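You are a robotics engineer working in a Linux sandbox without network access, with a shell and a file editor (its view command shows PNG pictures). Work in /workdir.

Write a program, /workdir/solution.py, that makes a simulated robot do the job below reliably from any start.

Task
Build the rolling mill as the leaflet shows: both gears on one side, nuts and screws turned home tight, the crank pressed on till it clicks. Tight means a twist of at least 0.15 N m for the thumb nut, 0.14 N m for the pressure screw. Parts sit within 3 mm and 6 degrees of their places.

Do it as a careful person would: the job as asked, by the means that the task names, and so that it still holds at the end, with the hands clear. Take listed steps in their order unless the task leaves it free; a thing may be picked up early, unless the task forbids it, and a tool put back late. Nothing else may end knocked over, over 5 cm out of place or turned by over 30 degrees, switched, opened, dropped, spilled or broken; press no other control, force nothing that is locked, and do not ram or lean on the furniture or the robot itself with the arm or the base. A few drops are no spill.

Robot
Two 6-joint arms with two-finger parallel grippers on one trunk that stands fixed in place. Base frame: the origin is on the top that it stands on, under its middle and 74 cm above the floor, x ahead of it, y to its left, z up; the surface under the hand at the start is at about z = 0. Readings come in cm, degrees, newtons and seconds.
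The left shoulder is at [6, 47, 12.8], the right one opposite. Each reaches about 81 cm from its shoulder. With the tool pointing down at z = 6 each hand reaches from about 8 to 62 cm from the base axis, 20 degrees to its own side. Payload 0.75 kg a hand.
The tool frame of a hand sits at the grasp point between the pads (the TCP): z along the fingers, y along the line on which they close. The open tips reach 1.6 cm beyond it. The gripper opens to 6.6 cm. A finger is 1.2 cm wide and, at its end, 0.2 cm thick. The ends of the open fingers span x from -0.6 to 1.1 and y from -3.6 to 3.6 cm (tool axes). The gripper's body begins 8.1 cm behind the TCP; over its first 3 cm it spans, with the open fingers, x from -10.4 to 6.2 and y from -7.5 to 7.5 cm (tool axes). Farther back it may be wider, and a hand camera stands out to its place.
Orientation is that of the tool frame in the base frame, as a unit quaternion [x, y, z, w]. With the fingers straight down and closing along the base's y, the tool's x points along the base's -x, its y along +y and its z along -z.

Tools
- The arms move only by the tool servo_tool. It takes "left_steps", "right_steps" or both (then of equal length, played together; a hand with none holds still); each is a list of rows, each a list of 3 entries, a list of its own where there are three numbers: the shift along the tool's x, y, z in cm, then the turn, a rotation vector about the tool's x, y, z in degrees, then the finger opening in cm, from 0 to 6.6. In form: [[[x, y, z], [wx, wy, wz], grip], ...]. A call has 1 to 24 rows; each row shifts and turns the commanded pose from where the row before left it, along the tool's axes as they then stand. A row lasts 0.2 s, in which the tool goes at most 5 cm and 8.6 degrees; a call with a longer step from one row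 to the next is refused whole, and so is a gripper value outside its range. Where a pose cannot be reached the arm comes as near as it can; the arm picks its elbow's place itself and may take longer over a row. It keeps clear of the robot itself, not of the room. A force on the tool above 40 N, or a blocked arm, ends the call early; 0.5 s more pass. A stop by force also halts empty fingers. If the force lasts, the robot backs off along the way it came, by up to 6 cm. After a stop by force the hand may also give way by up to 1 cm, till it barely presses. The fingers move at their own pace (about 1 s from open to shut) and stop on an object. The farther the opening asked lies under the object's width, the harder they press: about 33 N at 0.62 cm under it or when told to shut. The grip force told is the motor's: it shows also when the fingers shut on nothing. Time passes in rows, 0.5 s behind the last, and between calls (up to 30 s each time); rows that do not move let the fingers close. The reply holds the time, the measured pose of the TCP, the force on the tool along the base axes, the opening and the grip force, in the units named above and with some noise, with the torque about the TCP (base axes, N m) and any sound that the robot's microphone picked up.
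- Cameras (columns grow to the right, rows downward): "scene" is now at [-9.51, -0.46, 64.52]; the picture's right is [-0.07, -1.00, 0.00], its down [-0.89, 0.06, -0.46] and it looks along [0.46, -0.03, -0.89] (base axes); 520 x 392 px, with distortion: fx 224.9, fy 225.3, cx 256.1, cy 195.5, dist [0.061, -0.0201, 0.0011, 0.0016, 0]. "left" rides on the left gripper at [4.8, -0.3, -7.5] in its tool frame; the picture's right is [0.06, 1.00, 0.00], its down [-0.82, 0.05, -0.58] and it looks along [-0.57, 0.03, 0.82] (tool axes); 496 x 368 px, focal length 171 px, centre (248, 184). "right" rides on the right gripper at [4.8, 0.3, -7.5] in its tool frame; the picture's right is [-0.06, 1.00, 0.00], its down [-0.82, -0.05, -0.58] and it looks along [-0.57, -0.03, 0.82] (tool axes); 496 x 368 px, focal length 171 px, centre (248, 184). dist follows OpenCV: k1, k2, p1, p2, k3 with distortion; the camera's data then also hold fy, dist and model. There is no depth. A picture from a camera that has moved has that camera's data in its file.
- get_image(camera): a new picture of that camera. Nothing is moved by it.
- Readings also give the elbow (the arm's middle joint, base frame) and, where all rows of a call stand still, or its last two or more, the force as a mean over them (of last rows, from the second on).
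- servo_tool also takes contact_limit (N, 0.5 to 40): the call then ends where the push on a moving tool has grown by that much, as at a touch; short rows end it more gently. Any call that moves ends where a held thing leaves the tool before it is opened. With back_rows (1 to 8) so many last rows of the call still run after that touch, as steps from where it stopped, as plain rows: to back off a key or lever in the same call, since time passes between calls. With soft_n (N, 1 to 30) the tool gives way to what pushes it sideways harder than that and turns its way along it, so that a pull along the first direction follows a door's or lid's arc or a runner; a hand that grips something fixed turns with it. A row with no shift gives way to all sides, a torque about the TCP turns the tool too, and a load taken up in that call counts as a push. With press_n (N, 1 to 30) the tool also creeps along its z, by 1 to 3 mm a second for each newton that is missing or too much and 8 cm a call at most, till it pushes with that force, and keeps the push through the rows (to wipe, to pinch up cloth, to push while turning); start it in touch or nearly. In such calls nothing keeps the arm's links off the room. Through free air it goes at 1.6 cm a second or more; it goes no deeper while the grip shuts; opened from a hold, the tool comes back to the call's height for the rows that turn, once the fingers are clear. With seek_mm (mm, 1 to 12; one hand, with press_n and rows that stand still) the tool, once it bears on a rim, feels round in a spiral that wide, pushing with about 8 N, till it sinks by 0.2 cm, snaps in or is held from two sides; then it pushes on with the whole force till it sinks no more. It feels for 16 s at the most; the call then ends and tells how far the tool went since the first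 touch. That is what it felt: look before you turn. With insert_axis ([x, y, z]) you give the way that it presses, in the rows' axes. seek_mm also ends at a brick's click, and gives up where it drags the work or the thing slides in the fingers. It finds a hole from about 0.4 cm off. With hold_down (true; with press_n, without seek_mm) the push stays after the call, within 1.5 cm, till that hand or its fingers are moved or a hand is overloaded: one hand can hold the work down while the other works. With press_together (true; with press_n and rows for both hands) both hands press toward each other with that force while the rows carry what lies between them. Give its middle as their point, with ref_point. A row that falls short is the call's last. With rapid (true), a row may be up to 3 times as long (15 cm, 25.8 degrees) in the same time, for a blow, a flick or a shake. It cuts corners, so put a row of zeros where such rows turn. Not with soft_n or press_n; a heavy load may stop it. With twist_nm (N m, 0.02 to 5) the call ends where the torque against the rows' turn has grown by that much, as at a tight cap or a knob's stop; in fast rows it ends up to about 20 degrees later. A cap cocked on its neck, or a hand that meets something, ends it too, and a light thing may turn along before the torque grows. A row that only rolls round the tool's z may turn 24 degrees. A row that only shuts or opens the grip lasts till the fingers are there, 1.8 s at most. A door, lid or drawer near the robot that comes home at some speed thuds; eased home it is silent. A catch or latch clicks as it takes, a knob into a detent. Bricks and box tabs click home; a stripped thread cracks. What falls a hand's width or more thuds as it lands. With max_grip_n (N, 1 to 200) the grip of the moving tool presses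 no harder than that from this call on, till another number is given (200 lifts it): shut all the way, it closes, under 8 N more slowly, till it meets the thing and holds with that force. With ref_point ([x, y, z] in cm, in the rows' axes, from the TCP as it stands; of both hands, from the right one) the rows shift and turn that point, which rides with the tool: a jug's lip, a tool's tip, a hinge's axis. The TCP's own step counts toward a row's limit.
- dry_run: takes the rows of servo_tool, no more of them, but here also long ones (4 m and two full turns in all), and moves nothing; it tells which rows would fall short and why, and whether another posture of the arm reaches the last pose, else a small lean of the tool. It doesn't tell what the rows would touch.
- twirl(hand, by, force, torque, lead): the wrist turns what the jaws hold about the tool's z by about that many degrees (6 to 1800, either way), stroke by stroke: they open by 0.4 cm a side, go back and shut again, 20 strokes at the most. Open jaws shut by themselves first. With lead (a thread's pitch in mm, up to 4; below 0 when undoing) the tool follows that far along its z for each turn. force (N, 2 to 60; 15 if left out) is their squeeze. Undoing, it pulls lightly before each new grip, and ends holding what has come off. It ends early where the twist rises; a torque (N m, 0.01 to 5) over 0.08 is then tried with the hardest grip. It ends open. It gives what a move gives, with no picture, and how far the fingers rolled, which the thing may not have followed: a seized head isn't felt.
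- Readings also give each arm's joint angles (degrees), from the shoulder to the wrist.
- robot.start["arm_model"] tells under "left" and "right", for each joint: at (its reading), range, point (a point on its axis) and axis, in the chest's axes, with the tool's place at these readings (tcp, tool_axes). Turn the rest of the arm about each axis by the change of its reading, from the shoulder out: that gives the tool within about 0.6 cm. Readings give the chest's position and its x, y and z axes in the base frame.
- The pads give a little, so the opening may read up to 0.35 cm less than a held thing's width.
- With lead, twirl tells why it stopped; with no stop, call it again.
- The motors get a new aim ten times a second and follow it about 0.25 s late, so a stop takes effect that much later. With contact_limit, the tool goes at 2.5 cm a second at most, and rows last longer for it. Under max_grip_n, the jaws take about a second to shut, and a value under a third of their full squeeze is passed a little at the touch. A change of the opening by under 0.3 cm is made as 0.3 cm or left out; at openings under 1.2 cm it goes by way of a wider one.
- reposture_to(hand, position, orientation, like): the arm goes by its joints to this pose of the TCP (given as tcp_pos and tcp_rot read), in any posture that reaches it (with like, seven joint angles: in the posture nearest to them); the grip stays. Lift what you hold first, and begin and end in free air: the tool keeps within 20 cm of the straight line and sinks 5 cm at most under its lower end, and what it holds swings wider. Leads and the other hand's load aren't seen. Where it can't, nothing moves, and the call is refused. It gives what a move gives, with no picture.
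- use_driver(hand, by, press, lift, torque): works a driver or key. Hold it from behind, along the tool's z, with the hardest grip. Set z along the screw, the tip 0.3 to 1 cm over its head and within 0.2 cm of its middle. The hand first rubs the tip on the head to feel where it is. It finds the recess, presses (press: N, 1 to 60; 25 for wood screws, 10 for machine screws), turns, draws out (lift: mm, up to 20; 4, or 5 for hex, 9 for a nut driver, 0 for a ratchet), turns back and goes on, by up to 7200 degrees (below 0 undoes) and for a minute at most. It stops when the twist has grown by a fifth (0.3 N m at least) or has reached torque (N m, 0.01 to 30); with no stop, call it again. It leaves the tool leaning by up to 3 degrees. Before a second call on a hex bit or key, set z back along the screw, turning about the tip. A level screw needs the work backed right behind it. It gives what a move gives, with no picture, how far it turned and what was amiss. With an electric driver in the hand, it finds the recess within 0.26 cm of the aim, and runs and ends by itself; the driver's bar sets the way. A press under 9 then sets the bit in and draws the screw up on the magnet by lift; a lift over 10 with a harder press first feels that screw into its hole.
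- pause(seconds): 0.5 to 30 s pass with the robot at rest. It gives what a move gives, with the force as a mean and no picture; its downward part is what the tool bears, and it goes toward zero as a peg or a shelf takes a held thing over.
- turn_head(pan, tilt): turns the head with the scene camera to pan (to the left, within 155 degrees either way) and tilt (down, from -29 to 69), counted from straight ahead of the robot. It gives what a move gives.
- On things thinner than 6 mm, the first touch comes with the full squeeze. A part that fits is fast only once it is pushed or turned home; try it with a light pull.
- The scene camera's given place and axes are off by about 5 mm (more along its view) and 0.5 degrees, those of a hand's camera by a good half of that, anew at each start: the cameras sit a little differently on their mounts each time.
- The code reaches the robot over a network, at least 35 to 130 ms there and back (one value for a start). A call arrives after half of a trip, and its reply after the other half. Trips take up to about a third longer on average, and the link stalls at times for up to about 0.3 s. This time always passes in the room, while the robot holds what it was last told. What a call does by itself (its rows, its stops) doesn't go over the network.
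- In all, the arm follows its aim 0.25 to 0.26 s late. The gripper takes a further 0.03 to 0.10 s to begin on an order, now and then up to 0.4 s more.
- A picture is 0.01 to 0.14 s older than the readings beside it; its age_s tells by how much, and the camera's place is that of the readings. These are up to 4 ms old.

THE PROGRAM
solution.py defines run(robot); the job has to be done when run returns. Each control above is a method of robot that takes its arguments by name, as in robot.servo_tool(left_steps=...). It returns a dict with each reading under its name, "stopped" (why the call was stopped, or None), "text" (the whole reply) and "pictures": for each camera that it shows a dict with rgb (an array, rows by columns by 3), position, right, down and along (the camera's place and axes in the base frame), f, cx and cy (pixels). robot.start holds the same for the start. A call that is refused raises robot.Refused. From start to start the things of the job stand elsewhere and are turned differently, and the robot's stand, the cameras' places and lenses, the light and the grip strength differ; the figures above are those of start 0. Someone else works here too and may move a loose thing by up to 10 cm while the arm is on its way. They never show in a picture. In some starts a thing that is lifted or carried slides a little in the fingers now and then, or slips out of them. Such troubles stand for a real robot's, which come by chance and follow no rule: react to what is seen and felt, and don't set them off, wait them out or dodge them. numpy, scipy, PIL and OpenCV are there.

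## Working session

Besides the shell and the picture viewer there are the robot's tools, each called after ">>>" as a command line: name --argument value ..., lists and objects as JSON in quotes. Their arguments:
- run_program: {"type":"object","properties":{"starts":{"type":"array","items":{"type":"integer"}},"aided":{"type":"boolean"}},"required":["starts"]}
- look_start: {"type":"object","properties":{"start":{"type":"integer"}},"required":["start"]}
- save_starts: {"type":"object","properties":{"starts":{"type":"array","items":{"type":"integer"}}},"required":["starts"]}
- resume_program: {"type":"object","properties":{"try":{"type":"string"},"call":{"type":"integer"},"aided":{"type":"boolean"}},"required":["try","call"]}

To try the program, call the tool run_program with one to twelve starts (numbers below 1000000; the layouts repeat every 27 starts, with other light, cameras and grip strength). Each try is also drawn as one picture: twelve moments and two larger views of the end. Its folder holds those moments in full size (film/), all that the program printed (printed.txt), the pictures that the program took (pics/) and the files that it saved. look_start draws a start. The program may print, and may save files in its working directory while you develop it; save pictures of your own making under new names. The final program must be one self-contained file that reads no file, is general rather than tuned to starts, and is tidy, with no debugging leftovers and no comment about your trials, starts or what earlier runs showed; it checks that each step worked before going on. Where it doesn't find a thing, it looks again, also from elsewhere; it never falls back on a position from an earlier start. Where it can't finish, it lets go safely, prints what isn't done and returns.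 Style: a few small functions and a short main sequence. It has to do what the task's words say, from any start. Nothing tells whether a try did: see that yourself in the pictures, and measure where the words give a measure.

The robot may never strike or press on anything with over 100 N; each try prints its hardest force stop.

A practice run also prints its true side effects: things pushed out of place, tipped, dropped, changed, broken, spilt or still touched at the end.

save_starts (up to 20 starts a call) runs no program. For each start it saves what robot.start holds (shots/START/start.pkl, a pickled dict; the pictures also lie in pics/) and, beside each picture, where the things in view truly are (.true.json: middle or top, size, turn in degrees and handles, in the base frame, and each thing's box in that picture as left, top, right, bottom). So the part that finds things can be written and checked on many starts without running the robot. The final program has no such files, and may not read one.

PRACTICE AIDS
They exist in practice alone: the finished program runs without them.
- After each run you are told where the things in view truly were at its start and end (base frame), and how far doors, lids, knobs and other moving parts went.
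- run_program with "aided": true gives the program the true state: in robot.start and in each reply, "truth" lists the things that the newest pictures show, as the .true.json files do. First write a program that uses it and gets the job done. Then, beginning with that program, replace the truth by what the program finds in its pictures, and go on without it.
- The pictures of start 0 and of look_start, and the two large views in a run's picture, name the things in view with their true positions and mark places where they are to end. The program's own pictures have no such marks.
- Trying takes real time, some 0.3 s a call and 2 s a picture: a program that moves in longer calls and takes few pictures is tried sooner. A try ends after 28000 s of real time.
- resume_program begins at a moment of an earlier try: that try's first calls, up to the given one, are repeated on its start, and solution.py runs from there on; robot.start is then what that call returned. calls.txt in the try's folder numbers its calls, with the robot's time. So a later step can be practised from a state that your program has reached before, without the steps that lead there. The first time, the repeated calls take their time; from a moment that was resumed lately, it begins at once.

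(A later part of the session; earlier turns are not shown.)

>>> run_program --starts '[5,8,14,15,17,22,10,18]' --aided true

```text
start 5: the program ran to its end; ended at 2210 s after 1257 calls; force stops 0; side effects: none; picture: runs/038_start5/film.png
truly, at the start (base frame, cm): bronze bearing middle [-0.4, -18.4, 2.1], turned -140.0 degrees; bronze bearing middle [5.0, -23.0, 2.5], turned -90.0 degrees; bronze bearing middle [5.0, -29.8, 2.5], turned -90.0 degrees; bronze bearing middle [8.9, -11.0, 2.1], turned -77.0 degrees; pressure block middle [11.8, -23.0, 1.9], turned -90.0 degrees; pressure block middle [10.6, -35.3, 1.3], turned -130.0 degrees; drive roller middle [3.8, 24.7, 2.9], turned -57.0 degrees; top roller middle [10.3, 25.5, 2.9], turned -62.0 degrees; mill bridge middle [19.3, 24.6, 1.7], turned -91.0 degrees; thumb nut middle [6.4, -18.2, 1.5], turned 49.0 degrees; pressure screw middle [24.0, -15.8, 3.8], turned 90.0 degrees; thumb nut middle [9.9, -30.1, 1.5], turned 91.0 degrees; pressure screw middle [25.5, -20.8, 2.3], turned -160.0 degrees; mill crank middle [21.5, -29.3, 2.0], turned 0.0 degrees; rolling mill leaflet middle [44.7, -6.5, 13.3], turned -82.0 degrees; fittings board middle [14.5, -23.0, 1.5], turned -90.0 degrees
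truly, at the end (base frame, cm): bronze bearing middle [17.5, -2.4, 8.7], turned -90.0 degrees; bronze bearing middle [17.5, -2.4, 12.2], turned 90.0 degrees; pressure block middle [17.5, -2.4, 14.0], turned -90.0 degrees; drive roller middle [17.5, 1.6, 8.6], turned -180.0 degrees; top roller middle [17.5, 2.8, 12.0], turned -4.0 degrees; mill bridge middle [17.4, 1.9, 16.5], turned -90.0 degrees; thumb nut middle [20.1, -2.4, 17.7], turned -8.0 degrees; pressure screw middle [17.4, -2.5, 18.1], turned 136.0 degrees; thumb nut middle [14.9, 6.4, 17.7], turned 166.0 degrees; pressure screw middle [17.4, 6.3, 18.1], turned -117.0 degrees; mill crank middle [18.2, -8.0, 5.7], turned 0.0 degrees; fittings board middle [14.5, -23.0, 1.5], turned -90.0 degrees; roller board middle [12.3, 24.7, 1.6], turned -91.0 degrees; rolling mill leaflet middle [44.7, -6.5, 13.3], turned -82.0 degrees; mill frame middle [17.5, 2.0, 8.9], turned -90.0 degrees
RESULT [1257 t2210 cpu327] be be dr be be to bl bl br nu nu sc sc cr 323 MB

start 8: the program ran to its end; ended at 2458 s after 1359 calls; force stops 1, the hardest at 40 N; side effects: none; picture: runs/038_start8/film.png
truly, at the start (base frame, cm): bronze bearing middle [4.2, -11.4, 2.5], turned -101.0 degrees; bronze bearing middle [10.9, -28.4, 2.5], turned -2.0 degrees; bronze bearing middle [4.3, -28.8, 2.5], turned -7.0 degrees; bronze bearing middle [12.1, -16.2, 2.5], turned -100.0 degrees; pressure block middle [10.8, -22.9, 1.9], turned -100.0 degrees; pressure block middle [8.8, -34.3, 1.6], turned 51.0 degrees; drive roller middle [9.2, 21.5, 2.9], turned -65.0 degrees; top roller middle [15.4, 23.7, 2.9], turned -66.0 degrees; mill bridge middle [23.2, 33.7, 1.7], turned -137.0 degrees; thumb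 nut middle [18.2, -16.6, 1.5], turned 80.0 degrees; pressure screw middle [25.8, -19.0, 2.3], turned 40.0 degrees; thumb nut middle [17.2, -22.0, 1.5], turned 80.0 degrees; pressure screw middle [23.0, -24.3, 3.8], turned 80.0 degrees; mill crank middle [19.2, -30.8, 2.0], turned -10.0 degrees; fittings board middle [13.5, -23.4, 1.5], turned -100.0 degrees; rolling mill leaflet middle [47.1, 12.2, 13.3], turned -76.0 degrees
truly, at the end (base frame, cm): bronze bearing middle [17.5, -2.4, 8.7], turned 90.0 degrees; bronze bearing middle [17.5, -2.4, 12.2], turned -90.0 degrees; pressure block middle [17.5, -2.4, 14.0], turned 90.0 degrees; drive roller middle [17.5, 1.6, 8.6], turned -180.0 degrees; top roller middle [17.5, 2.8, 12.0], turned -133.0 degrees; mill bridge middle [17.4, 1.9, 16.5], turned 90.0 degrees; thumb nut middle [20.1, -2.4, 17.7], turned 62.0 degrees; pressure screw middle [17.4, 6.3, 18.1], turned -102.0 degrees; thumb nut middle [14.9, 6.4, 17.7], turned 131.0 degrees; pressure screw middle [17.4, -2.5, 18.1], turned 141.0 degrees; mill crank middle [18.2, -8.0, 5.7], turned 0.0 degrees; roller board middle [17.5, 23.4, 1.6], turned -79.0 degrees; fittings board middle [13.5, -23.4, 1.5], turned -101.0 degrees; rolling mill leaflet middle [47.1, 12.2, 13.3], turned -76.0 degrees; mill frame middle [17.5, 2.0, 8.9], turned -90.0 degrees
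Hitch: the bearing has slipped
Hitch: the bearing has slipped
Hitch: the crank does not click
RESULT [1359 t2458 cpu384] be be dr be (h) (h) be to bl bl br nu nu sc sc (h) cr 332 MB

start 14: the program ran to its end; ended at 2704 s after 1497 calls; force stops 0; side effects: none; picture: runs/038_start14/film.png
truly, at the start (base frame, cm): bronze bearing middle [5.9, -14.1, 2.5], turned 65.0 degrees; bronze bearing middle [3.9, -22.3, 2.5], turned -130.0 degrees; bronze bearing middle [5.1, -30.7, 2.5], turned -11.0 degrees; bronze bearing middle [11.8, -16.2, 2.5], turned -90.0 degrees; pressure block middle [13.2, -22.3, 1.9], turned 135.0 degrees; pressure block middle [12.5, -35.0, 1.3], turned 162.0 degrees; drive roller middle [5.2, 20.7, 2.9], turned -64.0 degrees; top roller middle [11.4, 22.8, 2.9], turned -65.0 degrees; mill bridge middle [19.3, 33.6, 1.7], turned 164.0 degrees; thumb nut middle [21.7, -11.7, 1.1], turned -29.0 degrees; pressure screw middle [34.7, -27.5, 1.5], turned 2.0 degrees; thumb nut middle [17.9, -21.0, 1.5], turned 90.0 degrees; pressure screw middle [24.8, -20.0, 1.9], turned 154.0 degrees; mill crank middle [21.5, -29.2, 2.0], turned 0.0 degrees; fittings board middle [14.5, -23.0, 1.5], turned -90.0 degrees; rolling mill leaflet middle [44.4, 10.8, 13.3], turned -103.0 degrees
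truly, at the end (base frame, cm): pressure block middle [17.5, 6.4, 14.0], turned 90.0 degrees; drive roller middle [17.5, 1.8, 8.6], turned -134.0 degrees; top roller middle [17.5, 2.8, 12.0], turned -3.0 degrees; mill bridge middle [17.7, -0.2, 16.0], turned 90.0 degrees; thumb nut middle [21.7, -11.7, 1.1], turned -29.0 degrees; pressure screw middle [34.7, -27.5, 1.5], turned 2.0 degrees; thumb nut middle [17.9, -21.0, 1.5], turned 90.0 degrees; pressure screw middle [24.7, -20.2, 1.8], turned -168.0 degrees; mill crank middle [21.5, -29.2, 2.0], turned 0.0 degrees; rolling mill leaflet middle [44.4, 10.8, 13.3], turned -103.0 degrees; fittings board middle [14.5, -23.0, 1.5], turned -90.0 degrees; roller board middle [13.5, 22.5, 1.6], turned -79.0 degrees; mill frame middle [17.5, 2.0, 8.9], turned -90.0 degrees
Hitch: the bridge is not in its place
Hitch: no bridge is to be seen
Hitch: no bridge is to be seen
Hitch: no bridge is to be seen
RESULT [1497 t2704 cpu322] be be dr be be to bl bl (h) (h) (h) (h) 323 MB

start 15: the program ran to its end; ended at 2180 s after 1149 calls; force stops 0; side effects: none; picture: runs/038_start15/film.png
truly, at the start (base frame, cm): bronze bearing middle [5.8, -20.1, 2.5], turned 179.0 degrees; bronze bearing middle [4.8, -26.1, 2.5], turned -103.0 degrees; bronze bearing middle [18.3, -22.3, 2.5], turned 69.0 degrees; bronze bearing middle [23.9, -10.6, 2.1], turned 103.0 degrees; pressure block middle [11.8, -23.0, 1.9], turned -90.0 degrees; pressure block middle [11.8, -29.8, 1.9], turned -90.0 degrees; drive roller middle [6.5, 23.7, 2.9], turned -57.0 degrees; top roller middle [13.0, 24.6, 2.9], turned -61.0 degrees; mill bridge middle [22.0, 23.8, 1.7], turned -91.0 degrees; thumb nut middle [16.1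, -14.1, 1.5], turned 9.0 degrees; pressure screw middle [25.8, -16.2, 2.3], turned 64.0 degrees; thumb nut middle [2.7, -34.9, 1.1], turned 4.0 degrees; pressure screw middle [24.0, -22.2, 3.8], turned 90.0 degrees; mill crank middle [21.5, -29.2, 2.0], turned 0.0 degrees; rolling mill leaflet middle [46.7, 0.8, 13.3], turned -97.0 degrees; mill frame middle [17.5, 2.0, 8.9], turned -90.0 degrees
truly, at the end (base frame, cm): bronze bearing middle [17.5, -2.4, 8.7], turned 90.0 degrees; bronze bearing middle [17.5, -2.4, 12.2], turned 90.0 degrees; pressure block middle [17.5, -2.4, 14.0], turned -90.0 degrees; pressure block middle [17.5, 6.4, 14.0], turned -90.0 degrees; drive roller middle [17.5, 1.6, 8.6], turned -180.0 degrees; top roller middle [17.5, 2.7, 12.0], turned -2.0 degrees; mill bridge middle [17.6, 2.1, 16.5], turned -90.0 degrees; thumb nut middle [20.1, -2.4, 17.7], turned 11.0 degrees; pressure screw middle [17.6, 6.5, 18.1], turned -72.0 degrees; thumb nut middle [14.9, 6.4, 17.7], turned 132.0 degrees; pressure screw middle [17.6, -2.3, 18.1], turned 58.0 degrees; mill crank middle [18.2, -8.0, 5.7], turned 0.0 degrees; roller board middle [15.0, 23.8, 1.6], turned -91.0 degrees; fittings board middle [14.5, -22.9, 1.5], turned -90.0 degrees; mill frame middle [17.5, 2.0, 8.9], turned -90.0 degrees; rolling mill leaflet middle [46.7, 0.8, 13.3], turned -97.0 degrees
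Hitch: the fingers miss the nut
RESULT [1149 t2180 cpu536] be be dr be be to bl bl br nu (h) nu sc sc cr 331 MB

start 17: the program ran to its end; ended at 2283 s after 1228 calls; force stops 1, the hardest at 40 N; side effects: none; picture: runs/038_start17/film.png
truly, at the start (base frame, cm): bronze bearing middle [8.4, -11.8, 2.4], turned -137.0 degrees; bronze bearing middle [11.1, -28.5, 2.5], turned 92.0 degrees; bronze bearing middle [3.1, -32.4, 2.5], turned 137.0 degrees; bronze bearing middle [0.4, -20.7, 2.2], turned -92.0 degrees; pressure block middle [13.0, -23.7, 1.9], turned 69.0 degrees; pressure block middle [11.7, -35.3, 1.3], turned -155.0 degrees; drive roller middle [3.8, 21.9, 2.9], turned 50.0 degrees; top roller middle [9.7, 24.7, 2.9], turned 39.0 degrees; mill bridge middle [20.7, 19.4, 1.7], turned -161.0 degrees; thumb nut middle [15.8, -17.2, 1.5], turned -154.0 degrees; pressure screw middle [25.4, -12.8, 1.5], turned 113.0 degrees; thumb nut middle [6.3, -21.4, 1.5], turned 111.0 degrees; pressure screw middle [31.4, -24.8, 1.5], turned 111.0 degrees; mill crank middle [21.5, -29.2, 2.0], turned 0.0 degrees; fittings board middle [14.5, -23.0, 1.5], turned -90.0 degrees
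truly, at the end (base frame, cm): bronze bearing middle [17.5, -2.4, 8.7], turned 90.0 degrees; bronze bearing middle [17.5, -2.4, 12.2], turned 90.0 degrees; pressure block middle [17.5, -2.4, 14.0], turned -90.0 degrees; drive roller middle [17.5, 1.6, 8.6], turned -180.0 degrees; top roller middle [17.5, 2.7, 12.0], turned -131.0 degrees; mill bridge middle [17.5, 2.0, 16.5], turned 90.0 degrees; thumb nut middle [20.1, -2.4, 17.7], turned -177.0 degrees; pressure screw middle [17.6, -2.4, 18.1], turned -132.0 degrees; thumb nut middle [14.9, 6.4, 17.7], turned 162.0 degrees; pressure screw middle [17.5, 6.4, 18.1], turned -132.0 degrees; mill crank middle [18.2, -8.0, 5.7], turned 0.0 degrees; fittings board middle [14.5, -23.0, 1.5], turned -90.0 degrees; roller board middle [11.8, 24.6, 1.6], turned -73.0 degrees; rolling mill leaflet middle [47.7, -6.0, 13.3], turned -86.0 degrees; mill frame middle [17.5, 2.0, 8.9], turned -90.0 degrees
Hitch: the crank does not click
RESULT [1228 t2283 cpu302] be be dr be be to bl bl br nu nu sc sc (h) cr 322 MB

start 22: the program ran to its end; ended at 851 s after 447 calls; force stops 2, the hardest at 43 N; side effects: none; picture: runs/038_start22/film.png
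truly, at the start (base frame, cm): bronze bearing middle [3.7, -13.0, 2.5], turned -146.0 degrees; bronze bearing middle [9.7, -21.3, 2.5], turned 114.0 degrees; bronze bearing middle [5.3, -27.4, 2.5], turned -179.0 degrees; bronze bearing middle [12.7, -12.8, 2.5], turned 51.0 degrees; pressure block middle [12.3, -28.0, 1.9], turned 6.0 degrees; pressure block middle [9.5, -34.9, 1.1], turned -84.0 degrees; drive roller middle [3.2, 21.5, 2.9], turned -54.0 degrees; top roller middle [9.1, 24.3, 2.9], turned -56.0 degrees; mill bridge middle [17.7, 30.8, 1.7], turned -155.0 degrees; thumb nut middle [3.2, -19.1, 1.5], turned 105.0 degrees; pressure screw middle [25.5, -15.5, 3.8], turned 90.0 degrees; thumb nut middle [15.9, -22.3, 1.5], turned 76.0 degrees; pressure screw middle [25.5, -21.9, 3.8], turned 90.0 degrees; mill crank middle [23.0, -28.9, 2.0], turned 0.0 degrees; fittings board middle [16.0, -22.7, 1.5], turned -90.0 degrees
truly, at the end (base frame, cm): bronze bearing middle [33.7, -26.0, 1.7], turned 94.0 degrees; bronze bearing middle [34.8, -25.3, 5.2], turned 91.0 degrees; bronze bearing middle [35.1, -25.5, 8.6], turned -89.0 degrees; bronze bearing middle [17.5, -2.4, 8.7], turned -90.0 degrees; pressure block middle [12.3, -28.0, 1.9], turned 6.0 degrees; pressure block middle [9.5, -34.9, 1.1], turned -84.0 degrees; drive roller middle [3.2, 21.5, 2.9], turned -54.0 degrees; top roller middle [9.1, 24.3, 2.9], turned -56.0 degrees; mill bridge middle [17.7, 30.8, 1.7], turned -155.0 degrees; thumb nut middle [3.2, -19.1, 1.5], turned 105.0 degrees; pressure screw middle [25.5, -15.5, 3.8], turned 90.0 degrees; thumb nut middle [15.9, -22.3, 1.5], turned 76.0 degrees; pressure screw middle [25.5, -21.9, 3.8], turned 90.0 degrees; mill crank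 middle [23.0, -28.9, 2.0], turned 0.0 degrees; fittings board middle [16.0, -22.7, 1.5], turned -90.0 degrees; rolling mill leaflet middle [42.8, 1.5, 13.3], turned -87.0 degrees
Hitch: the bearing sticks
Hitch: the bearing sticks
Hitch: the bearing sticks
Hitch: the bearing is not where it was
RESULT [447 t851 cpu158] be (h) (h) (h) (h) 326 MB

start 10: the program ran to its end; ended at 2346 s after 1304 calls; force stops 3, the hardest at 40 N; side effects: mill crank is still touched; picture: runs/038_start10/film.png
truly, at the start (base frame, cm): bronze bearing middle [0.7, -14.9, 2.5], turned -136.0 degrees; bronze bearing middle [5.1, -23.2, 2.5], turned -148.0 degrees; bronze bearing middle [3.5, -31.1, 2.5], turned -92.0 degrees; bronze bearing middle [9.1, -10.6, 1.3], turned 98.0 degrees; pressure block middle [10.5, -24.5, 1.9], turned -92.0 degrees; pressure block middle [11.6, -30.2, 1.9], turned 30.0 degrees; drive roller middle [3.9, 25.4, 2.9], turned -54.0 degrees; top roller middle [10.3, 26.6, 2.9], turned -59.0 degrees; mill bridge middle [19.3, 26.2, 1.7], turned -88.0 degrees; thumb nut middle [13.0, -19.8, 1.5], turned -105.0 degrees; pressure screw middle [23.0, -17.7, 3.8], turned 88.0 degrees; thumb nut middle [16.7, -22.7, 1.5], turned 88.0 degrees; pressure screw middle [37.5, -27.6, 1.5], turned -88.0 degrees; mill crank middle [20.0, -31.1, 2.0], turned -2.0 degrees; fittings board middle [13.2, -24.6, 1.5], turned -92.0 degrees; roller board middle [12.3, 25.9, 1.6], turned -88.0 degrees
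truly, at the end (base frame, cm): bronze bearing middle [17.6, -2.4, 8.7], turned 91.0 degrees; bronze bearing middle [17.6, -2.4, 12.2], turned 91.0 degrees; pressure block middle [17.5, -2.3, 14.0], turned -89.0 degrees; pressure block middle [17.5, 6.4, 14.0], turned 90.0 degrees; drive roller middle [17.5, 1.7, 8.6], turned 0.0 degrees; top roller middle [17.5, 2.7, 12.0], turned -70.0 degrees; mill bridge middle [17.6, 2.0, 16.5], turned -90.0 degrees; thumb nut middle [14.9, 6.4, 17.7], turned -65.0 degrees; pressure screw middle [17.6, -2.4, 18.1], turned 132.0 degrees; thumb nut middle [20.1, -2.4, 17.7], turned 55.0 degrees; pressure screw middle [17.5, 6.4, 18.1], turned -135.0 degrees; mill crank middle [20.7, -10.5, 7.7], turned 1.0 degrees; mill frame middle [17.5, 2.0, 8.9], turned -90.0 degrees; roller board middle [12.4, 25.9, 1.6], turned -88.0 degrees; fittings board middle [13.2, -24.7, 1.5], turned -92.0 degrees; rolling mill leaflet middle [44.3, 10.1, 13.3], turned -75.0 degrees
Hitch: the crank does not click
Hitch: the crank has slipped
Hitch: the crank does not click
Hitch: the crank does not click
RESULT [1304 t2346 cpu357] be be dr be be to bl bl br nu nu sc sc (h) (h) (h) (h) 322 MB

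start 18: the program ran to its end; ended at 3070 s after 1667 calls; force stops 2, the hardest at 40 N; side effects: mill crank is still touched; picture: runs/038_start18/film.png
truly, at the start (base frame, cm): bronze bearing middle [5.8, -15.1, 2.5], turned 40.0 degrees; bronze bearing middle [5.0, -23.0, 2.5], turned -90.0 degrees; bronze bearing middle [13.4, -35.2, 2.1], turned -66.0 degrees; bronze bearing middle [11.8, -16.2, 2.5], turned -90.0 degrees; pressure block middle [11.8, -23.0, 1.9], turned -90.0 degrees; pressure block middle [3.3, -30.2, 1.9], turned 83.0 degrees; drive roller middle [7.6, 22.1, 2.9], turned -46.0 degrees; top roller middle [13.0, 25.8, 2.9], turned -48.0 degrees; mill bridge middle [20.1, 33.9, 1.7], turned 59.0 degrees; thumb nut middle [15.1, -11.6, 1.0], turned 19.0 degrees; pressure screw middle [24.0, -13.5, 2.3], turned 106.0 degrees; thumb nut middle [19.9, -23.1, 1.5], turned -93.0 degrees; pressure screw middle [39.2, -27.9, 1.5], turned 46.0 degrees; mill crank middle [21.5, -29.2, 2.0], turned 0.0 degrees; roller board middle [15.1, 26.1, 1.6], turned -64.0 degrees; fittings board middle [14.5, -23.0, 1.5], turned -90.0 degrees
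truly, at the end (base frame, cm): bronze bearing middle [17.5, -2.4, 8.7], turned -89.0 degrees; bronze bearing middle [17.5, -2.4, 12.2], turned 91.0 degrees; bronze bearing middle [17.5, 6.5, 12.2], turned -90.0 degrees; bronze bearing middle [17.5, 6.5, 8.7], turned 90.0 degrees; pressure block middle [17.5, -2.4, 14.0], turned -89.0 degrees; pressure block middle [17.4, 6.5, 14.0], turned -90.0 degrees; drive roller middle [17.5, 1.9, 8.6], turned -179.0 degrees; top roller middle [17.5, 2.7, 12.0], turned -113.0 degrees; mill bridge middle [17.6, 2.0, 16.5], turned 90.0 degrees; thumb nut middle [14.9, 6.4, 17.7], turned -22.0 degrees; pressure screw middle [17.6, -2.4, 18.1], turned 112.0 degrees; thumb nut middle [20.1, -2.3, 17.7], turned -110.0 degrees; pressure screw middle [17.5, 6.4, 18.1], turned -120.0 degrees; mill crank middle [20.1, -10.0, 7.8], turned 3.0 degrees; mill frame middle [17.5, 2.1, 8.9], turned -90.0 degrees; fittings board middle [14.5, -23.0, 1.5], turned -90.0 degrees
Hitch: something stops the right arm
Hitch: the frame is not where it was
Hitch: the crank does not click
Hitch: the crank does not click
Hitch: the crank does not go in
RESULT [1667 t3070 cpu576] be be dr be be to bl bl br nu (h) nu sc sc (h) (h) (h) (h) 323 MB
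```

```bash
cd /workdir; for s in 8 17; do echo "=== $s"; awk '/== checkpoint 13/{f=1} f' runs/038_start$s/log.txt | cut -c1-220 | head -120; done
```

```text
=== 8
== checkpoint 13 [1205 t2200 cpu346]
  examined [1213 t2223 cpu351] right crank [ 19.21 -30.76   2.06] up [ 0.  1. -0.] 0.63 3
  pick [1213 t2223 cpu358] right crank lean 30>45 cost 6.3 to [17.5  -4.2   8.65]
   closed [1219 t2240 cpu359] 0.74 lean 30 off [ 0.05  0.11 -0.09]
   load [1222 t2243 cpu359] moved [ 0.03  0.02 -0.02  0.29 -0.37 -0.41] est [ 19.11 -30.7    6.06] tilt 90.3 TRUE [19.2, -30.8, 6.0] 90 -11.0
   picked [1222 t2243 cpu359] 0.74 vs plan [-0.    0.1  -0.02  0.29 -0.37 -0.24]
   load [1225 t2247 cpu359] moved [0.   0.01 0.   0.13 0.07 0.09] est [ 20.47 -10.22   7.79] tilt 90.1 TRUE [20.6, -10.3, 7.7] 90 0.0
   sight [1225 t2247 cpu361] top [-0.07  0.14  0.03  0.02  0.12  0.12]
   aimed [1230 t2258 cpu361] [ 0.03  0.06 -0.02]
     push [1231 t2258 cpu361] [-0.   -1.35 -0.  ] [ 0.04 -1.38  0.01] [-3.2, -6.6, -1.4]
     push [1232 t2259 cpu361] [-0.  -0.7 -0. ] [ 0.03 -0.78  0.07] [-2.8, -5.9, -0.4]
     push [1233 t2260 cpu361] [-0.  0. -0.] [ 0.04 -0.17  0.07] [-3.0, -10.0, 1.6]
     press [1237 t2269 cpu361] left [-0.09  8.07  8.68] [-0.6, 2.0, 2.3] 0.0
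     press [1238 t2270 cpu361] left [-0.13  8.03  8.58] [-0.5, 3.2, 0.3] 0.0
     press [1239 t2270 cpu361] left [-0.03  7.91  8.51] [-1.7, 3.5, 0.5] 0.0
     press [1240 t2271 cpu361] left [-0.01  7.9   8.46] [-1.8, 6.9, 0.0] 0.0
     press [1241 t2272 cpu361] left [-0.08  7.9   8.46] [-1.8, 8.0, -0.8] 0.0
     press [1242 t2273 cpu361] left [0.01 7.86 8.35] [-1.7, 11.5, -0.6] 0.0
     press [1243 t2274 cpu361] left [0.08 7.84 8.43] [-1.7, 12.5, -0.7] 0.0
     press [1244 t2274 cpu361] left [0.12 7.81 8.45] [-2.1, 14.3, -0.2] 0.0
     press [1245 t2275 cpu361] left [0.25 7.75 8.46] [-2.4, 16.7, -2.0] 0.0
     press [1246 t2276 cpu361] right [  0.02  -6.38   8.71  88.98  12.43 -11.72] [-4.3, -14.0, 2.0] 0.74
     press [1247 t2277 cpu361] right [  0.03  -6.4    8.72  88.89  12.66 -11.72] [-5.1, -15.6, 0.9] 0.74
     press [1248 t2278 cpu361] right [  0.03  -6.4    8.7   88.6   12.98 -11.55] [-7.8, -21.1, 3.5] 0.74
     press [1249 t2278 cpu361] right [  0.03  -6.4    8.7   88.63  13.07 -11.47] [-5.7, -20.7, 3.5] 0.74
     press [1250 t2279 cpu361] right [  0.04  -6.38   8.7   88.54  13.29 -11.47] [-7.1, -23.7, 3.6] 0.74
     press [1251 t2280 cpu361] right [  0.03  -6.38   8.71  88.33  13.5  -11.4 ] [-8.4, -25.2, 3.3] 0.74
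     press [1252 t2281 cpu361] right [  0.05  -6.37   8.72  88.33  13.5  -11.4 ] [-10.2, -29.6, 6.4] 0.74
     press [1253 t2282 cpu361] right [  0.05  -6.37   8.71  88.22  13.52 -11.37] [-9.6, -31.6, 6.9] 0.74
     press [1254 t2282 cpu361] right [  0.05  -6.37   8.72  88.16  13.83 -11.29] [-9.0, -33.2, 7.0] 0.7
   ! [1255 t2284 cpu361] servo_tool stopped in row 1 (right hand): the force on the tool passed its limit at 40 N (the readings are from after the stop); the commanded pose is now the measured one stops so far: 1, the ha
     press [1255 t2284 cpu361] right [  0.03  -6.44   8.73  87.69  14.08 -11.34] [-1.4, -2.7, 0.4] 0.74
     press [1256 t2285 cpu361] right [  0.02  -6.33   8.7   88.49  13.   -11.52] [1.2, -10.8, 2.3] 0.74
     press [1257 t2285 cpu361] left [0.36 8.23 8.35] [1.8, -4.4, 0.1] 0.0
     press [1258 t2286 cpu361] right [ -0.01  -6.41   8.74  89.69  11.94 -11.54] [4.8, 8.1, -2.1] 0.74
     press [1259 t2287 cpu361] left [0.3  8.97 8.12] [1.4, -4.6, -0.6] 0.0
     press [1260 t2289 cpu361] left [ 0.23 11.57  8.27] [2.3, -4.1, -0.4] 0.0
     press [1261 t2290 cpu361] right [  0.06  -9.08   8.66  89.86  11.9  -11.88] [4.3, 6.1, -3.3] 0.74
   TROUBLE in fit_crank [1261 t2290 cpu361] the crank does not click
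Hitch: the crank does not click
== checkpoint trouble [1261 t2290 cpu361]
  set aside [1261 t2290 cpu361] right
   let go [1265 t2297 cpu362] [ 15.07  -7.55   3.2   90.84 -24.38 -46.79] [0.4, 0.1, 1.0]
overview [1271 t2310 cpu364] frame [17.49  2.1   0.07] 0.74 fittings board [ 13.39 -23.18 -10.67] 0.65 roller board [17.38 23.32 11.06] 0.61 leaflet [47.3  12.38 13.69] 0.40
survey [1295 t2351 cpu369] cra[31.4 -9.6  1.3]0.60
  examined [1302 t2373 cpu374] right crank [31.43 -9.62  1.32] up [ 0.  1. -0.] 0.59 3
  pick [1302 t2373 cpu381] right crank lean 30>45 cost 6.3 to [17.5  -4.2   8.65]
   closed [1308 t2389 cpu381] 0.74 lean 30 off [-0.05 -0.09 -0.08]
   load [1311 t2392 cpu382] moved [ 0.    0.03  0.01  0.27  0.38 -0.15] est [31.23 -9.77  4.93] tilt 89.3 TRUE [31.3, -9.9, 4.8] 89 -45.0
   picked [1311 t2392 cpu382] 0.74 vs plan [-0.02  0.1   0.01  0.27  0.38  0.  ]
   load [1316 t2398 cpu382] moved [ 0.01  0.02 -0.    0.11 -0.08  0.02] est [ 20.32 -10.3    7.75] tilt 90.2 TRUE [20.4, -10.4, 7.7] 90 0.0
   sight [1316 t2398 cpu384] top [-0.07  0.15  0.02  0.01  0.13  0.12]
   aimed [1324 t2414 cpu384] [-0.01 -0.06 -0.05]
     push [1325 t2415 cpu384] [ 0.   -1.35  0.  ] [ 0.08 -1.34  0.05] [-3.8, -5.5, -1.8]
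     push [1326 t2416 cpu384] [-0.  -0.7 -0. ] [ 0.07 -0.72  0.1 ] [-3.4, -5.0, 0.3]
     push [1327 t2417 cpu384] [-0. -0.  0.] [ 0.1  -0.11  0.08] [-4.3, -9.3, -1.0]
     press [1331 t2425 cpu384] left [-0.12  8.12  8.75] [0.2, 3.2, -0.3] 0.0
     press [1332 t2426 cpu384] left [-0.1   8.09  8.64] [-1.5, 2.9, 0.4] 0.0
     press [1333 t2427 cpu384] left [-0.04  7.93  8.53] [-2.4, 5.0, 0.2] 0.0
     press [1334 t2428 cpu384] left [0.03 7.93 8.5 ] [-3.7, 7.2, -0.3] 0.0
     press [1335 t2428 cpu384] left [0.05 7.9  8.47] [-2.9, 8.9, -0.8] 0.0
     press [1336 t2429 cpu384] left [0.13 7.88 8.49] [-1.7, 10.1, -0.2] 0.0
     press [1337 t2430 cpu384] left [0.17 7.88 8.46] [-2.2, 11.3, -0.6] 0.0
     press [1338 t2431 cpu384] left [0.18 7.86 8.5 ] [-1.3, 12.7, -1.1] 0.0
     press [1339 t2432 cpu384] left [0.14 7.83 8.54] [-2.2, 14.6, -1.0] 0.0
     press [1340 t2432 cpu384] left [0.16 7.78 8.52] [-1.3, 15.5, -1.4] 0.0
     press [1341 t2433 cpu384] left [-0.    7.74  8.45] [-2.1, 16.6, -0.9] 0.0
     press [1342 t2434 cpu384] right [  0.01  -6.42   8.73  88.96  12.81 -11.49] [-3.6, -13.3, 2.9] 0.74
     press [1343 t2435 cpu384] right [  0.01  -6.43   8.73  88.99  12.9  -11.41] [-6.0, -16.8, 3.5] 0.74
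     press [1344 t2436 cpu384] right [  0.01  -6.42   8.72  88.63  13.16 -11.52] [-7.6, -20.5, 4.5] 0.74
     press [1345 t2436 cpu384] right [  0.01  -6.41   8.71  88.63  13.16 -11.52] [-7.7, -22.9, 4.3] 0.74
     press [1346 t2437 cpu384] right [  0.01  -6.41   8.71  88.46  13.49 -11.41] [-7.5, -23.5, 4.5] 0.74
   ! [1347 t2438 cpu384] servo_tool None heard: snap | stops so far: 1, the hardest at 40 N
     press [1347 t2438 cpu384] right [  0.03  -6.32   8.73  88.33  13.6  -11.45] [-8.4, -27.4, 5.8] 0.74
     press [1348 t2439 cpu384] right [  0.02  -6.32   8.75  88.6   13.07 -11.6 ] [2.5, -4.2, 2.9] 0.74
     press [1349 t2440 cpu384] left [-0.12  7.69  8.71] [1.6, 1.2, -0.2] 0.0
     press [1350 t2441 cpu384] right [ -0.02  -6.39   8.74  89.55  12.34 -11.84] [5.5, 9.3, 0.3] 0.74
     press [1351 t2442 cpu384] left [0.   8.22 8.79] [1.8, -3.7, -0.5] 0.0
     press [1352 t2443 cpu384] left [-0.   10.67  9.01] [2.3, -3.2, -1.8] 0.0
   let go [1352 t2443 cpu384] [  0.05  -6.43   8.73  89.56  12.2  -11.78] [5.5, 9.3, 0.3]
     press [1354 t2445 cpu384] right [ 3.21 -7.87  9.04] [-3.5, -5.8, -0.3] 1.54
   TRUE [18.2, -8.0, 5.7] off 0.08 frame ([17.5, 2.0, 8.9], -90.0, 0)
== checkpoint 14 [1357 t2450 cpu384]
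RESULT [1359 t2458 cpu384] be be dr be (h) (h) be to bl bl br nu nu sc sc (h) cr 332 MB
=== 17
== checkpoint 13 [1073 t2020 cpu272]
  examined [1081 t2044 cpu278] right crank [ 21.51 -29.49   2.01] up [ 0.  1. -0.] 0.6 3
  pick [1081 t2044 cpu281] right crank lean 30>45 cost 6.4 to [17.44 -4.42  8.65]
   closed [1087 t2058 cpu281] 0.72 lean 30 off [-0.13 -0.08 -0.11]
   load [1090 t2060 cpu281] moved [-0.06  0.09  0.12  0.14  0.58 -0.86] est [ 21.56 -29.45   5.96] tilt 90.1 TRUE [21.6, -29.2, 5.9] 90 0.0
   picked [1090 t2060 cpu281] 0.72 vs plan [ 0.08  0.19  0.12  0.13  0.58 -0.64]
   load [1093 t2065 cpu282] moved [ 0.01 -0.    0.01 -0.65 -0.13 -0.05] est [ 20.37 -10.41   7.98] tilt 89.2 TRUE [20.4, -10.2, 7.9] 90 0.0
   sight [1093 t2065 cpu283] top [-0.12 -0.16 -0.03  0.02 -0.09  0.6 ]
   aimed [1101 t2081 cpu283] [ 0.04 -0.04 -0.03]
     push [1102 t2082 cpu283] [-0.   -1.35 -0.  ] [ 0.03 -1.43  0.05] [-4.5, -7.9, -0.7]
     push [1103 t2083 cpu283] [ 0.  -0.7 -0. ] [ 0.05 -0.61  0.08] [-3.1, -7.1, 0.2]
     push [1104 t2084 cpu283] [ 0. -0. -0.] [ 0.01 -0.12  0.09] [-4.4, -7.9, -0.3]
     press [1108 t2093 cpu283] left [-0.14  8.15  8.64] [-1.4, 3.4, -0.1] 0.0
     press [1109 t2094 cpu283] left [-0.1   8.    8.76] [-1.6, 4.3, -0.4] 0.0
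     press [1110 t2095 cpu283] left [-0.1   7.89  8.7 ] [-1.5, 4.9, -1.4] 0.0
     press [1111 t2095 cpu283] left [-0.07  7.88  8.47] [-2.4, 6.7, 0.6] 0.0
     press [1112 t2096 cpu283] left [0.03 7.86 8.47] [-3.1, 9.6, -1.4] 0.0
     press [1113 t2097 cpu283] left [0.17 7.86 8.41] [-2.6, 10.3, -1.1] 0.0
     press [1114 t2098 cpu283] left [0.24 7.85 8.43] [-1.9, 11.4, 0.1] 0.0
     press [1115 t2099 cpu283] left [0.36 7.8  8.43] [-2.6, 14.6, -1.7] 0.0
     press [1116 t2100 cpu283] left [0.18 7.77 8.44] [-1.7, 14.8, -0.4] 0.0
     press [1117 t2100 cpu283] left [0.14 7.75 8.44] [-2.2, 16.0, -2.5] 0.0
     press [1118 t2101 cpu283] right [  0.09  -6.44   8.7   88.76  12.51 -11.35] [-3.2, -12.6, 1.3] 0.72
     press [1119 t2102 cpu283] right [  0.09  -6.44   8.71  88.75  12.63 -11.46] [-6.2, -16.6, 3.5] 0.72
     press [1120 t2103 cpu283] right [  0.09  -6.44   8.71  88.63  12.74 -11.51] [-6.3, -18.8, 5.9] 0.72
     press [1121 t2104 cpu283] right [  0.09  -6.43   8.69  88.58  12.93 -11.31] [-7.5, -21.0, 4.1] 0.72
     press [1122 t2105 cpu283] right [  0.1   -6.41   8.69  88.37  13.26 -11.36] [-6.5, -24.8, 7.0] 0.72
     press [1123 t2106 cpu283] right [  0.09  -6.4    8.67  88.39  13.43 -11.35] [-7.5, -26.4, 5.7] 0.72
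     press [1124 t2106 cpu283] right [  0.09  -6.4    8.67  88.19  13.68 -11.32] [-8.4, -29.4, 7.9] 0.72
     press [1125 t2107 cpu283] right [  0.1   -6.4    8.66  88.11  13.79 -11.2 ] [-10.2, -32.9, 9.1] 0.72
     press [1126 t2108 cpu283] right [  0.11  -6.4    8.67  88.01  14.1  -11.27] [-11.4, -36.9, 8.4] 0.72
   ! [1127 t2109 cpu283] servo_tool stopped in row 1 (right hand): the force on the tool passed its limit at 40 N (the readings are from after the stop); the commanded pose is now the measured one stops so far: 1, the ha
     press [1127 t2109 cpu283] right [  0.08  -6.47   8.67  87.66  14.25 -11.27] [-1.4, -1.6, 0.3] 0.72
     press [1128 t2110 cpu283] right [  0.1   -6.36   8.64  88.6   12.64 -11.03] [1.0, -10.2, 2.9] 0.72
     press [1129 t2111 cpu283] left [0.28 8.33 8.4 ] [1.5, -5.6, -0.7] 0.0
     press [1130 t2112 cpu283] right [  0.12  -6.48   8.71  90.14  11.95 -10.85] [6.1, 7.3, -2.9] 0.72
     press [1131 t2113 cpu283] left [0.39 9.04 8.29] [2.2, -5.4, -0.1] 0.0
     press [1132 t2115 cpu283] left [ 0.42 11.77  8.4 ] [1.3, -3.6, -2.1] 0.0
     press [1133 t2116 cpu283] right [  0.3   -9.03   8.7   90.4   11.82 -11.18] [4.2, 6.8, -3.0] 0.72
   TROUBLE in fit_crank [1133 t2116 cpu283] the crank does not click
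Hitch: the crank does not click
== checkpoint trouble [1133 t2116 cpu283]
  set aside [1133 t2116 cpu283] right
   let go [1137 t2127 cpu285] [ 18.69 -31.44   3.01  91.09 -24.86 -46.32] [1.4, 0.8, 3.0]
overview [1143 t2139 cpu287] frame [17.42  1.88  0.18] 0.75 fittings board [ 14.38 -23.     0.17] 0.59 roller board [11.79 24.47 16.97] 0.51 leaflet [47.74 -6.09  3.43] 0.36
survey [1167 t2178 cpu292] cra[ 35.6 -33.6   1.2]0.64
  examined [1174 t2202 cpu297] right crank [ 35.6  -33.59   1.2 ] up [-0.  1. -0.] 0.65 3
  pick [1174 t2202 cpu299] right crank lean 30>45 cost 6.5 to [17.44 -4.42  8.65]
   closed [1180 t2214 cpu299] 0.72 lean 30 off [ 0.01  0.08 -0.08]
   load [1183 t2216 cpu300] moved [-0.05  0.1   0.1  -0.03 -0.06 -0.76] est [ 35.39 -33.68   5.12] tilt 89.5 TRUE [35.4, -33.6, 5.1] 90 -46.0
   picked [1183 t2216 cpu300] 0.72 vs plan [ 0.    0.17  0.1  -0.03 -0.06 -0.38]
   load [1188 t2225 cpu300] moved [-0.01 -0.01  0.01 -0.62  0.04  0.19] est [ 20.48 -10.58   7.71] tilt 88.9 TRUE [20.5, -10.4, 7.6] 90 0.0
   sight [1188 t2225 cpu302] top [-0.11 -0.15 -0.02  0.01 -0.08  0.62]
   aimed [1194 t2238 cpu302] [-0.05  0.11  0.01]
     push [1195 t2238 cpu302] [-0.   -1.35 -0.  ] [ 0.04 -1.29 -0.02] [-3.9, -6.7, -0.9]
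     push [1196 t2240 cpu302] [ 0.  -0.7 -0. ] [-0.   -0.87  0.04] [-2.9, -5.6, -0.1]
     push [1197 t2240 cpu302] [ 0. -0. -0.] [ 0.03 -0.16  0.06] [-5.2, -6.6, 0.5]
     press [1201 t2249 cpu302] left [0.09 8.11 8.63] [-1.5, 4.3, -0.3] 0.0
     press [1202 t2250 cpu302] left [0.08 7.92 8.72] [-1.6, 4.8, -0.8] 0.0
     press [1203 t2251 cpu302] left [0.07 7.87 8.66] [-1.9, 5.4, 0.7] 0.0
     press [1204 t2252 cpu302] left [0.15 7.89 8.49] [-1.3, 9.2, 1.3] 0.0
     press [1205 t2253 cpu302] left [0.16 7.87 8.5 ] [-1.7, 10.2, -1.1] 0.0
     press [1206 t2253 cpu302] left [0.15 7.81 8.42] [-2.1, 11.7, -1.1] 0.0
     press [1207 t2254 cpu302] left [0.05 7.81 8.42] [-1.5, 11.3, -2.5] 0.0
     press [1208 t2255 cpu302] left [0.   7.78 8.44] [-1.2, 12.3, -2.0] 0.0
     press [1209 t2256 cpu302] left [0.05 7.72 8.56] [-1.9, 16.1, -1.0] 0.0
     press [1210 t2257 cpu302] right [  0.11  -6.46   8.66  88.62  12.17 -11.52] [-5.7, -13.6, 1.5] 0.72
     press [1211 t2258 cpu302] right [  0.11  -6.47   8.67  88.61  12.25 -11.6 ] [-6.1, -15.1, 1.8] 0.72
     press [1212 t2259 cpu302] right [  0.1   -6.49   8.66  88.44  12.55 -11.45] [-5.8, -16.2, 2.6] 0.72
     press [1213 t2260 cpu302] right [  0.11  -6.47   8.67  88.31  12.78 -11.61] [-7.5, -20.3, 2.8] 0.72
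     press [1214 t2260 cpu302] right [  0.11  -6.46   8.65  88.14  13.11 -11.49] [-8.0, -21.7, 3.7] 0.72
     press [1215 t2261 cpu302] right [  0.09  -6.43   8.65  88.05  13.31 -11.45] [-8.6, -26.0, 4.7] 0.72
   ! [1216 t2262 cpu302] servo_tool None heard: snap | stops so far: 1, the hardest at 40 N
     press [1216 t2262 cpu302] right [  0.08  -6.33   8.67  88.1   13.49 -11.27] [-8.5, -26.7, 4.9] 0.72
     press [1217 t2263 cpu302] right [  0.06  -6.34   8.67  88.46  12.76 -11.47] [3.3, -3.6, 3.0] 0.72
     press [1218 t2264 cpu302] left [0.17 7.71 8.58] [1.5, 2.5, -1.4] 0.0
     press [1219 t2265 cpu302] right [  0.01  -6.43   8.67  89.37  11.81 -11.7 ] [5.3, 10.5, -1.2] 0.72
     press [1220 t2266 cpu302] left [-0.03  7.88  9.07] [2.7, -4.8, 0.1] 0.0
     press [1221 t2268 cpu302] left [ 0.02 10.45  9.06] [1.8, -5.4, -1.9] 0.0
   let go [1221 t2268 cpu302] [ -0.02  -6.4    8.69  89.42  11.53 -12.11] [5.3, 10.5, -1.2]
     press [1223 t2270 cpu302] right [ 3.06 -7.9   8.93] [-5.3, -6.2, -1.1] 1.54
   TRUE [18.2, -8.0, 5.7] off 0.08 frame ([17.5, 2.0, 8.9], -90.0, 0)
== checkpoint 14 [1226 t2274 cpu302]
RESULT [1228 t2283 cpu302] be be dr be be to bl bl br nu nu sc sc (h) cr 322 MB
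```

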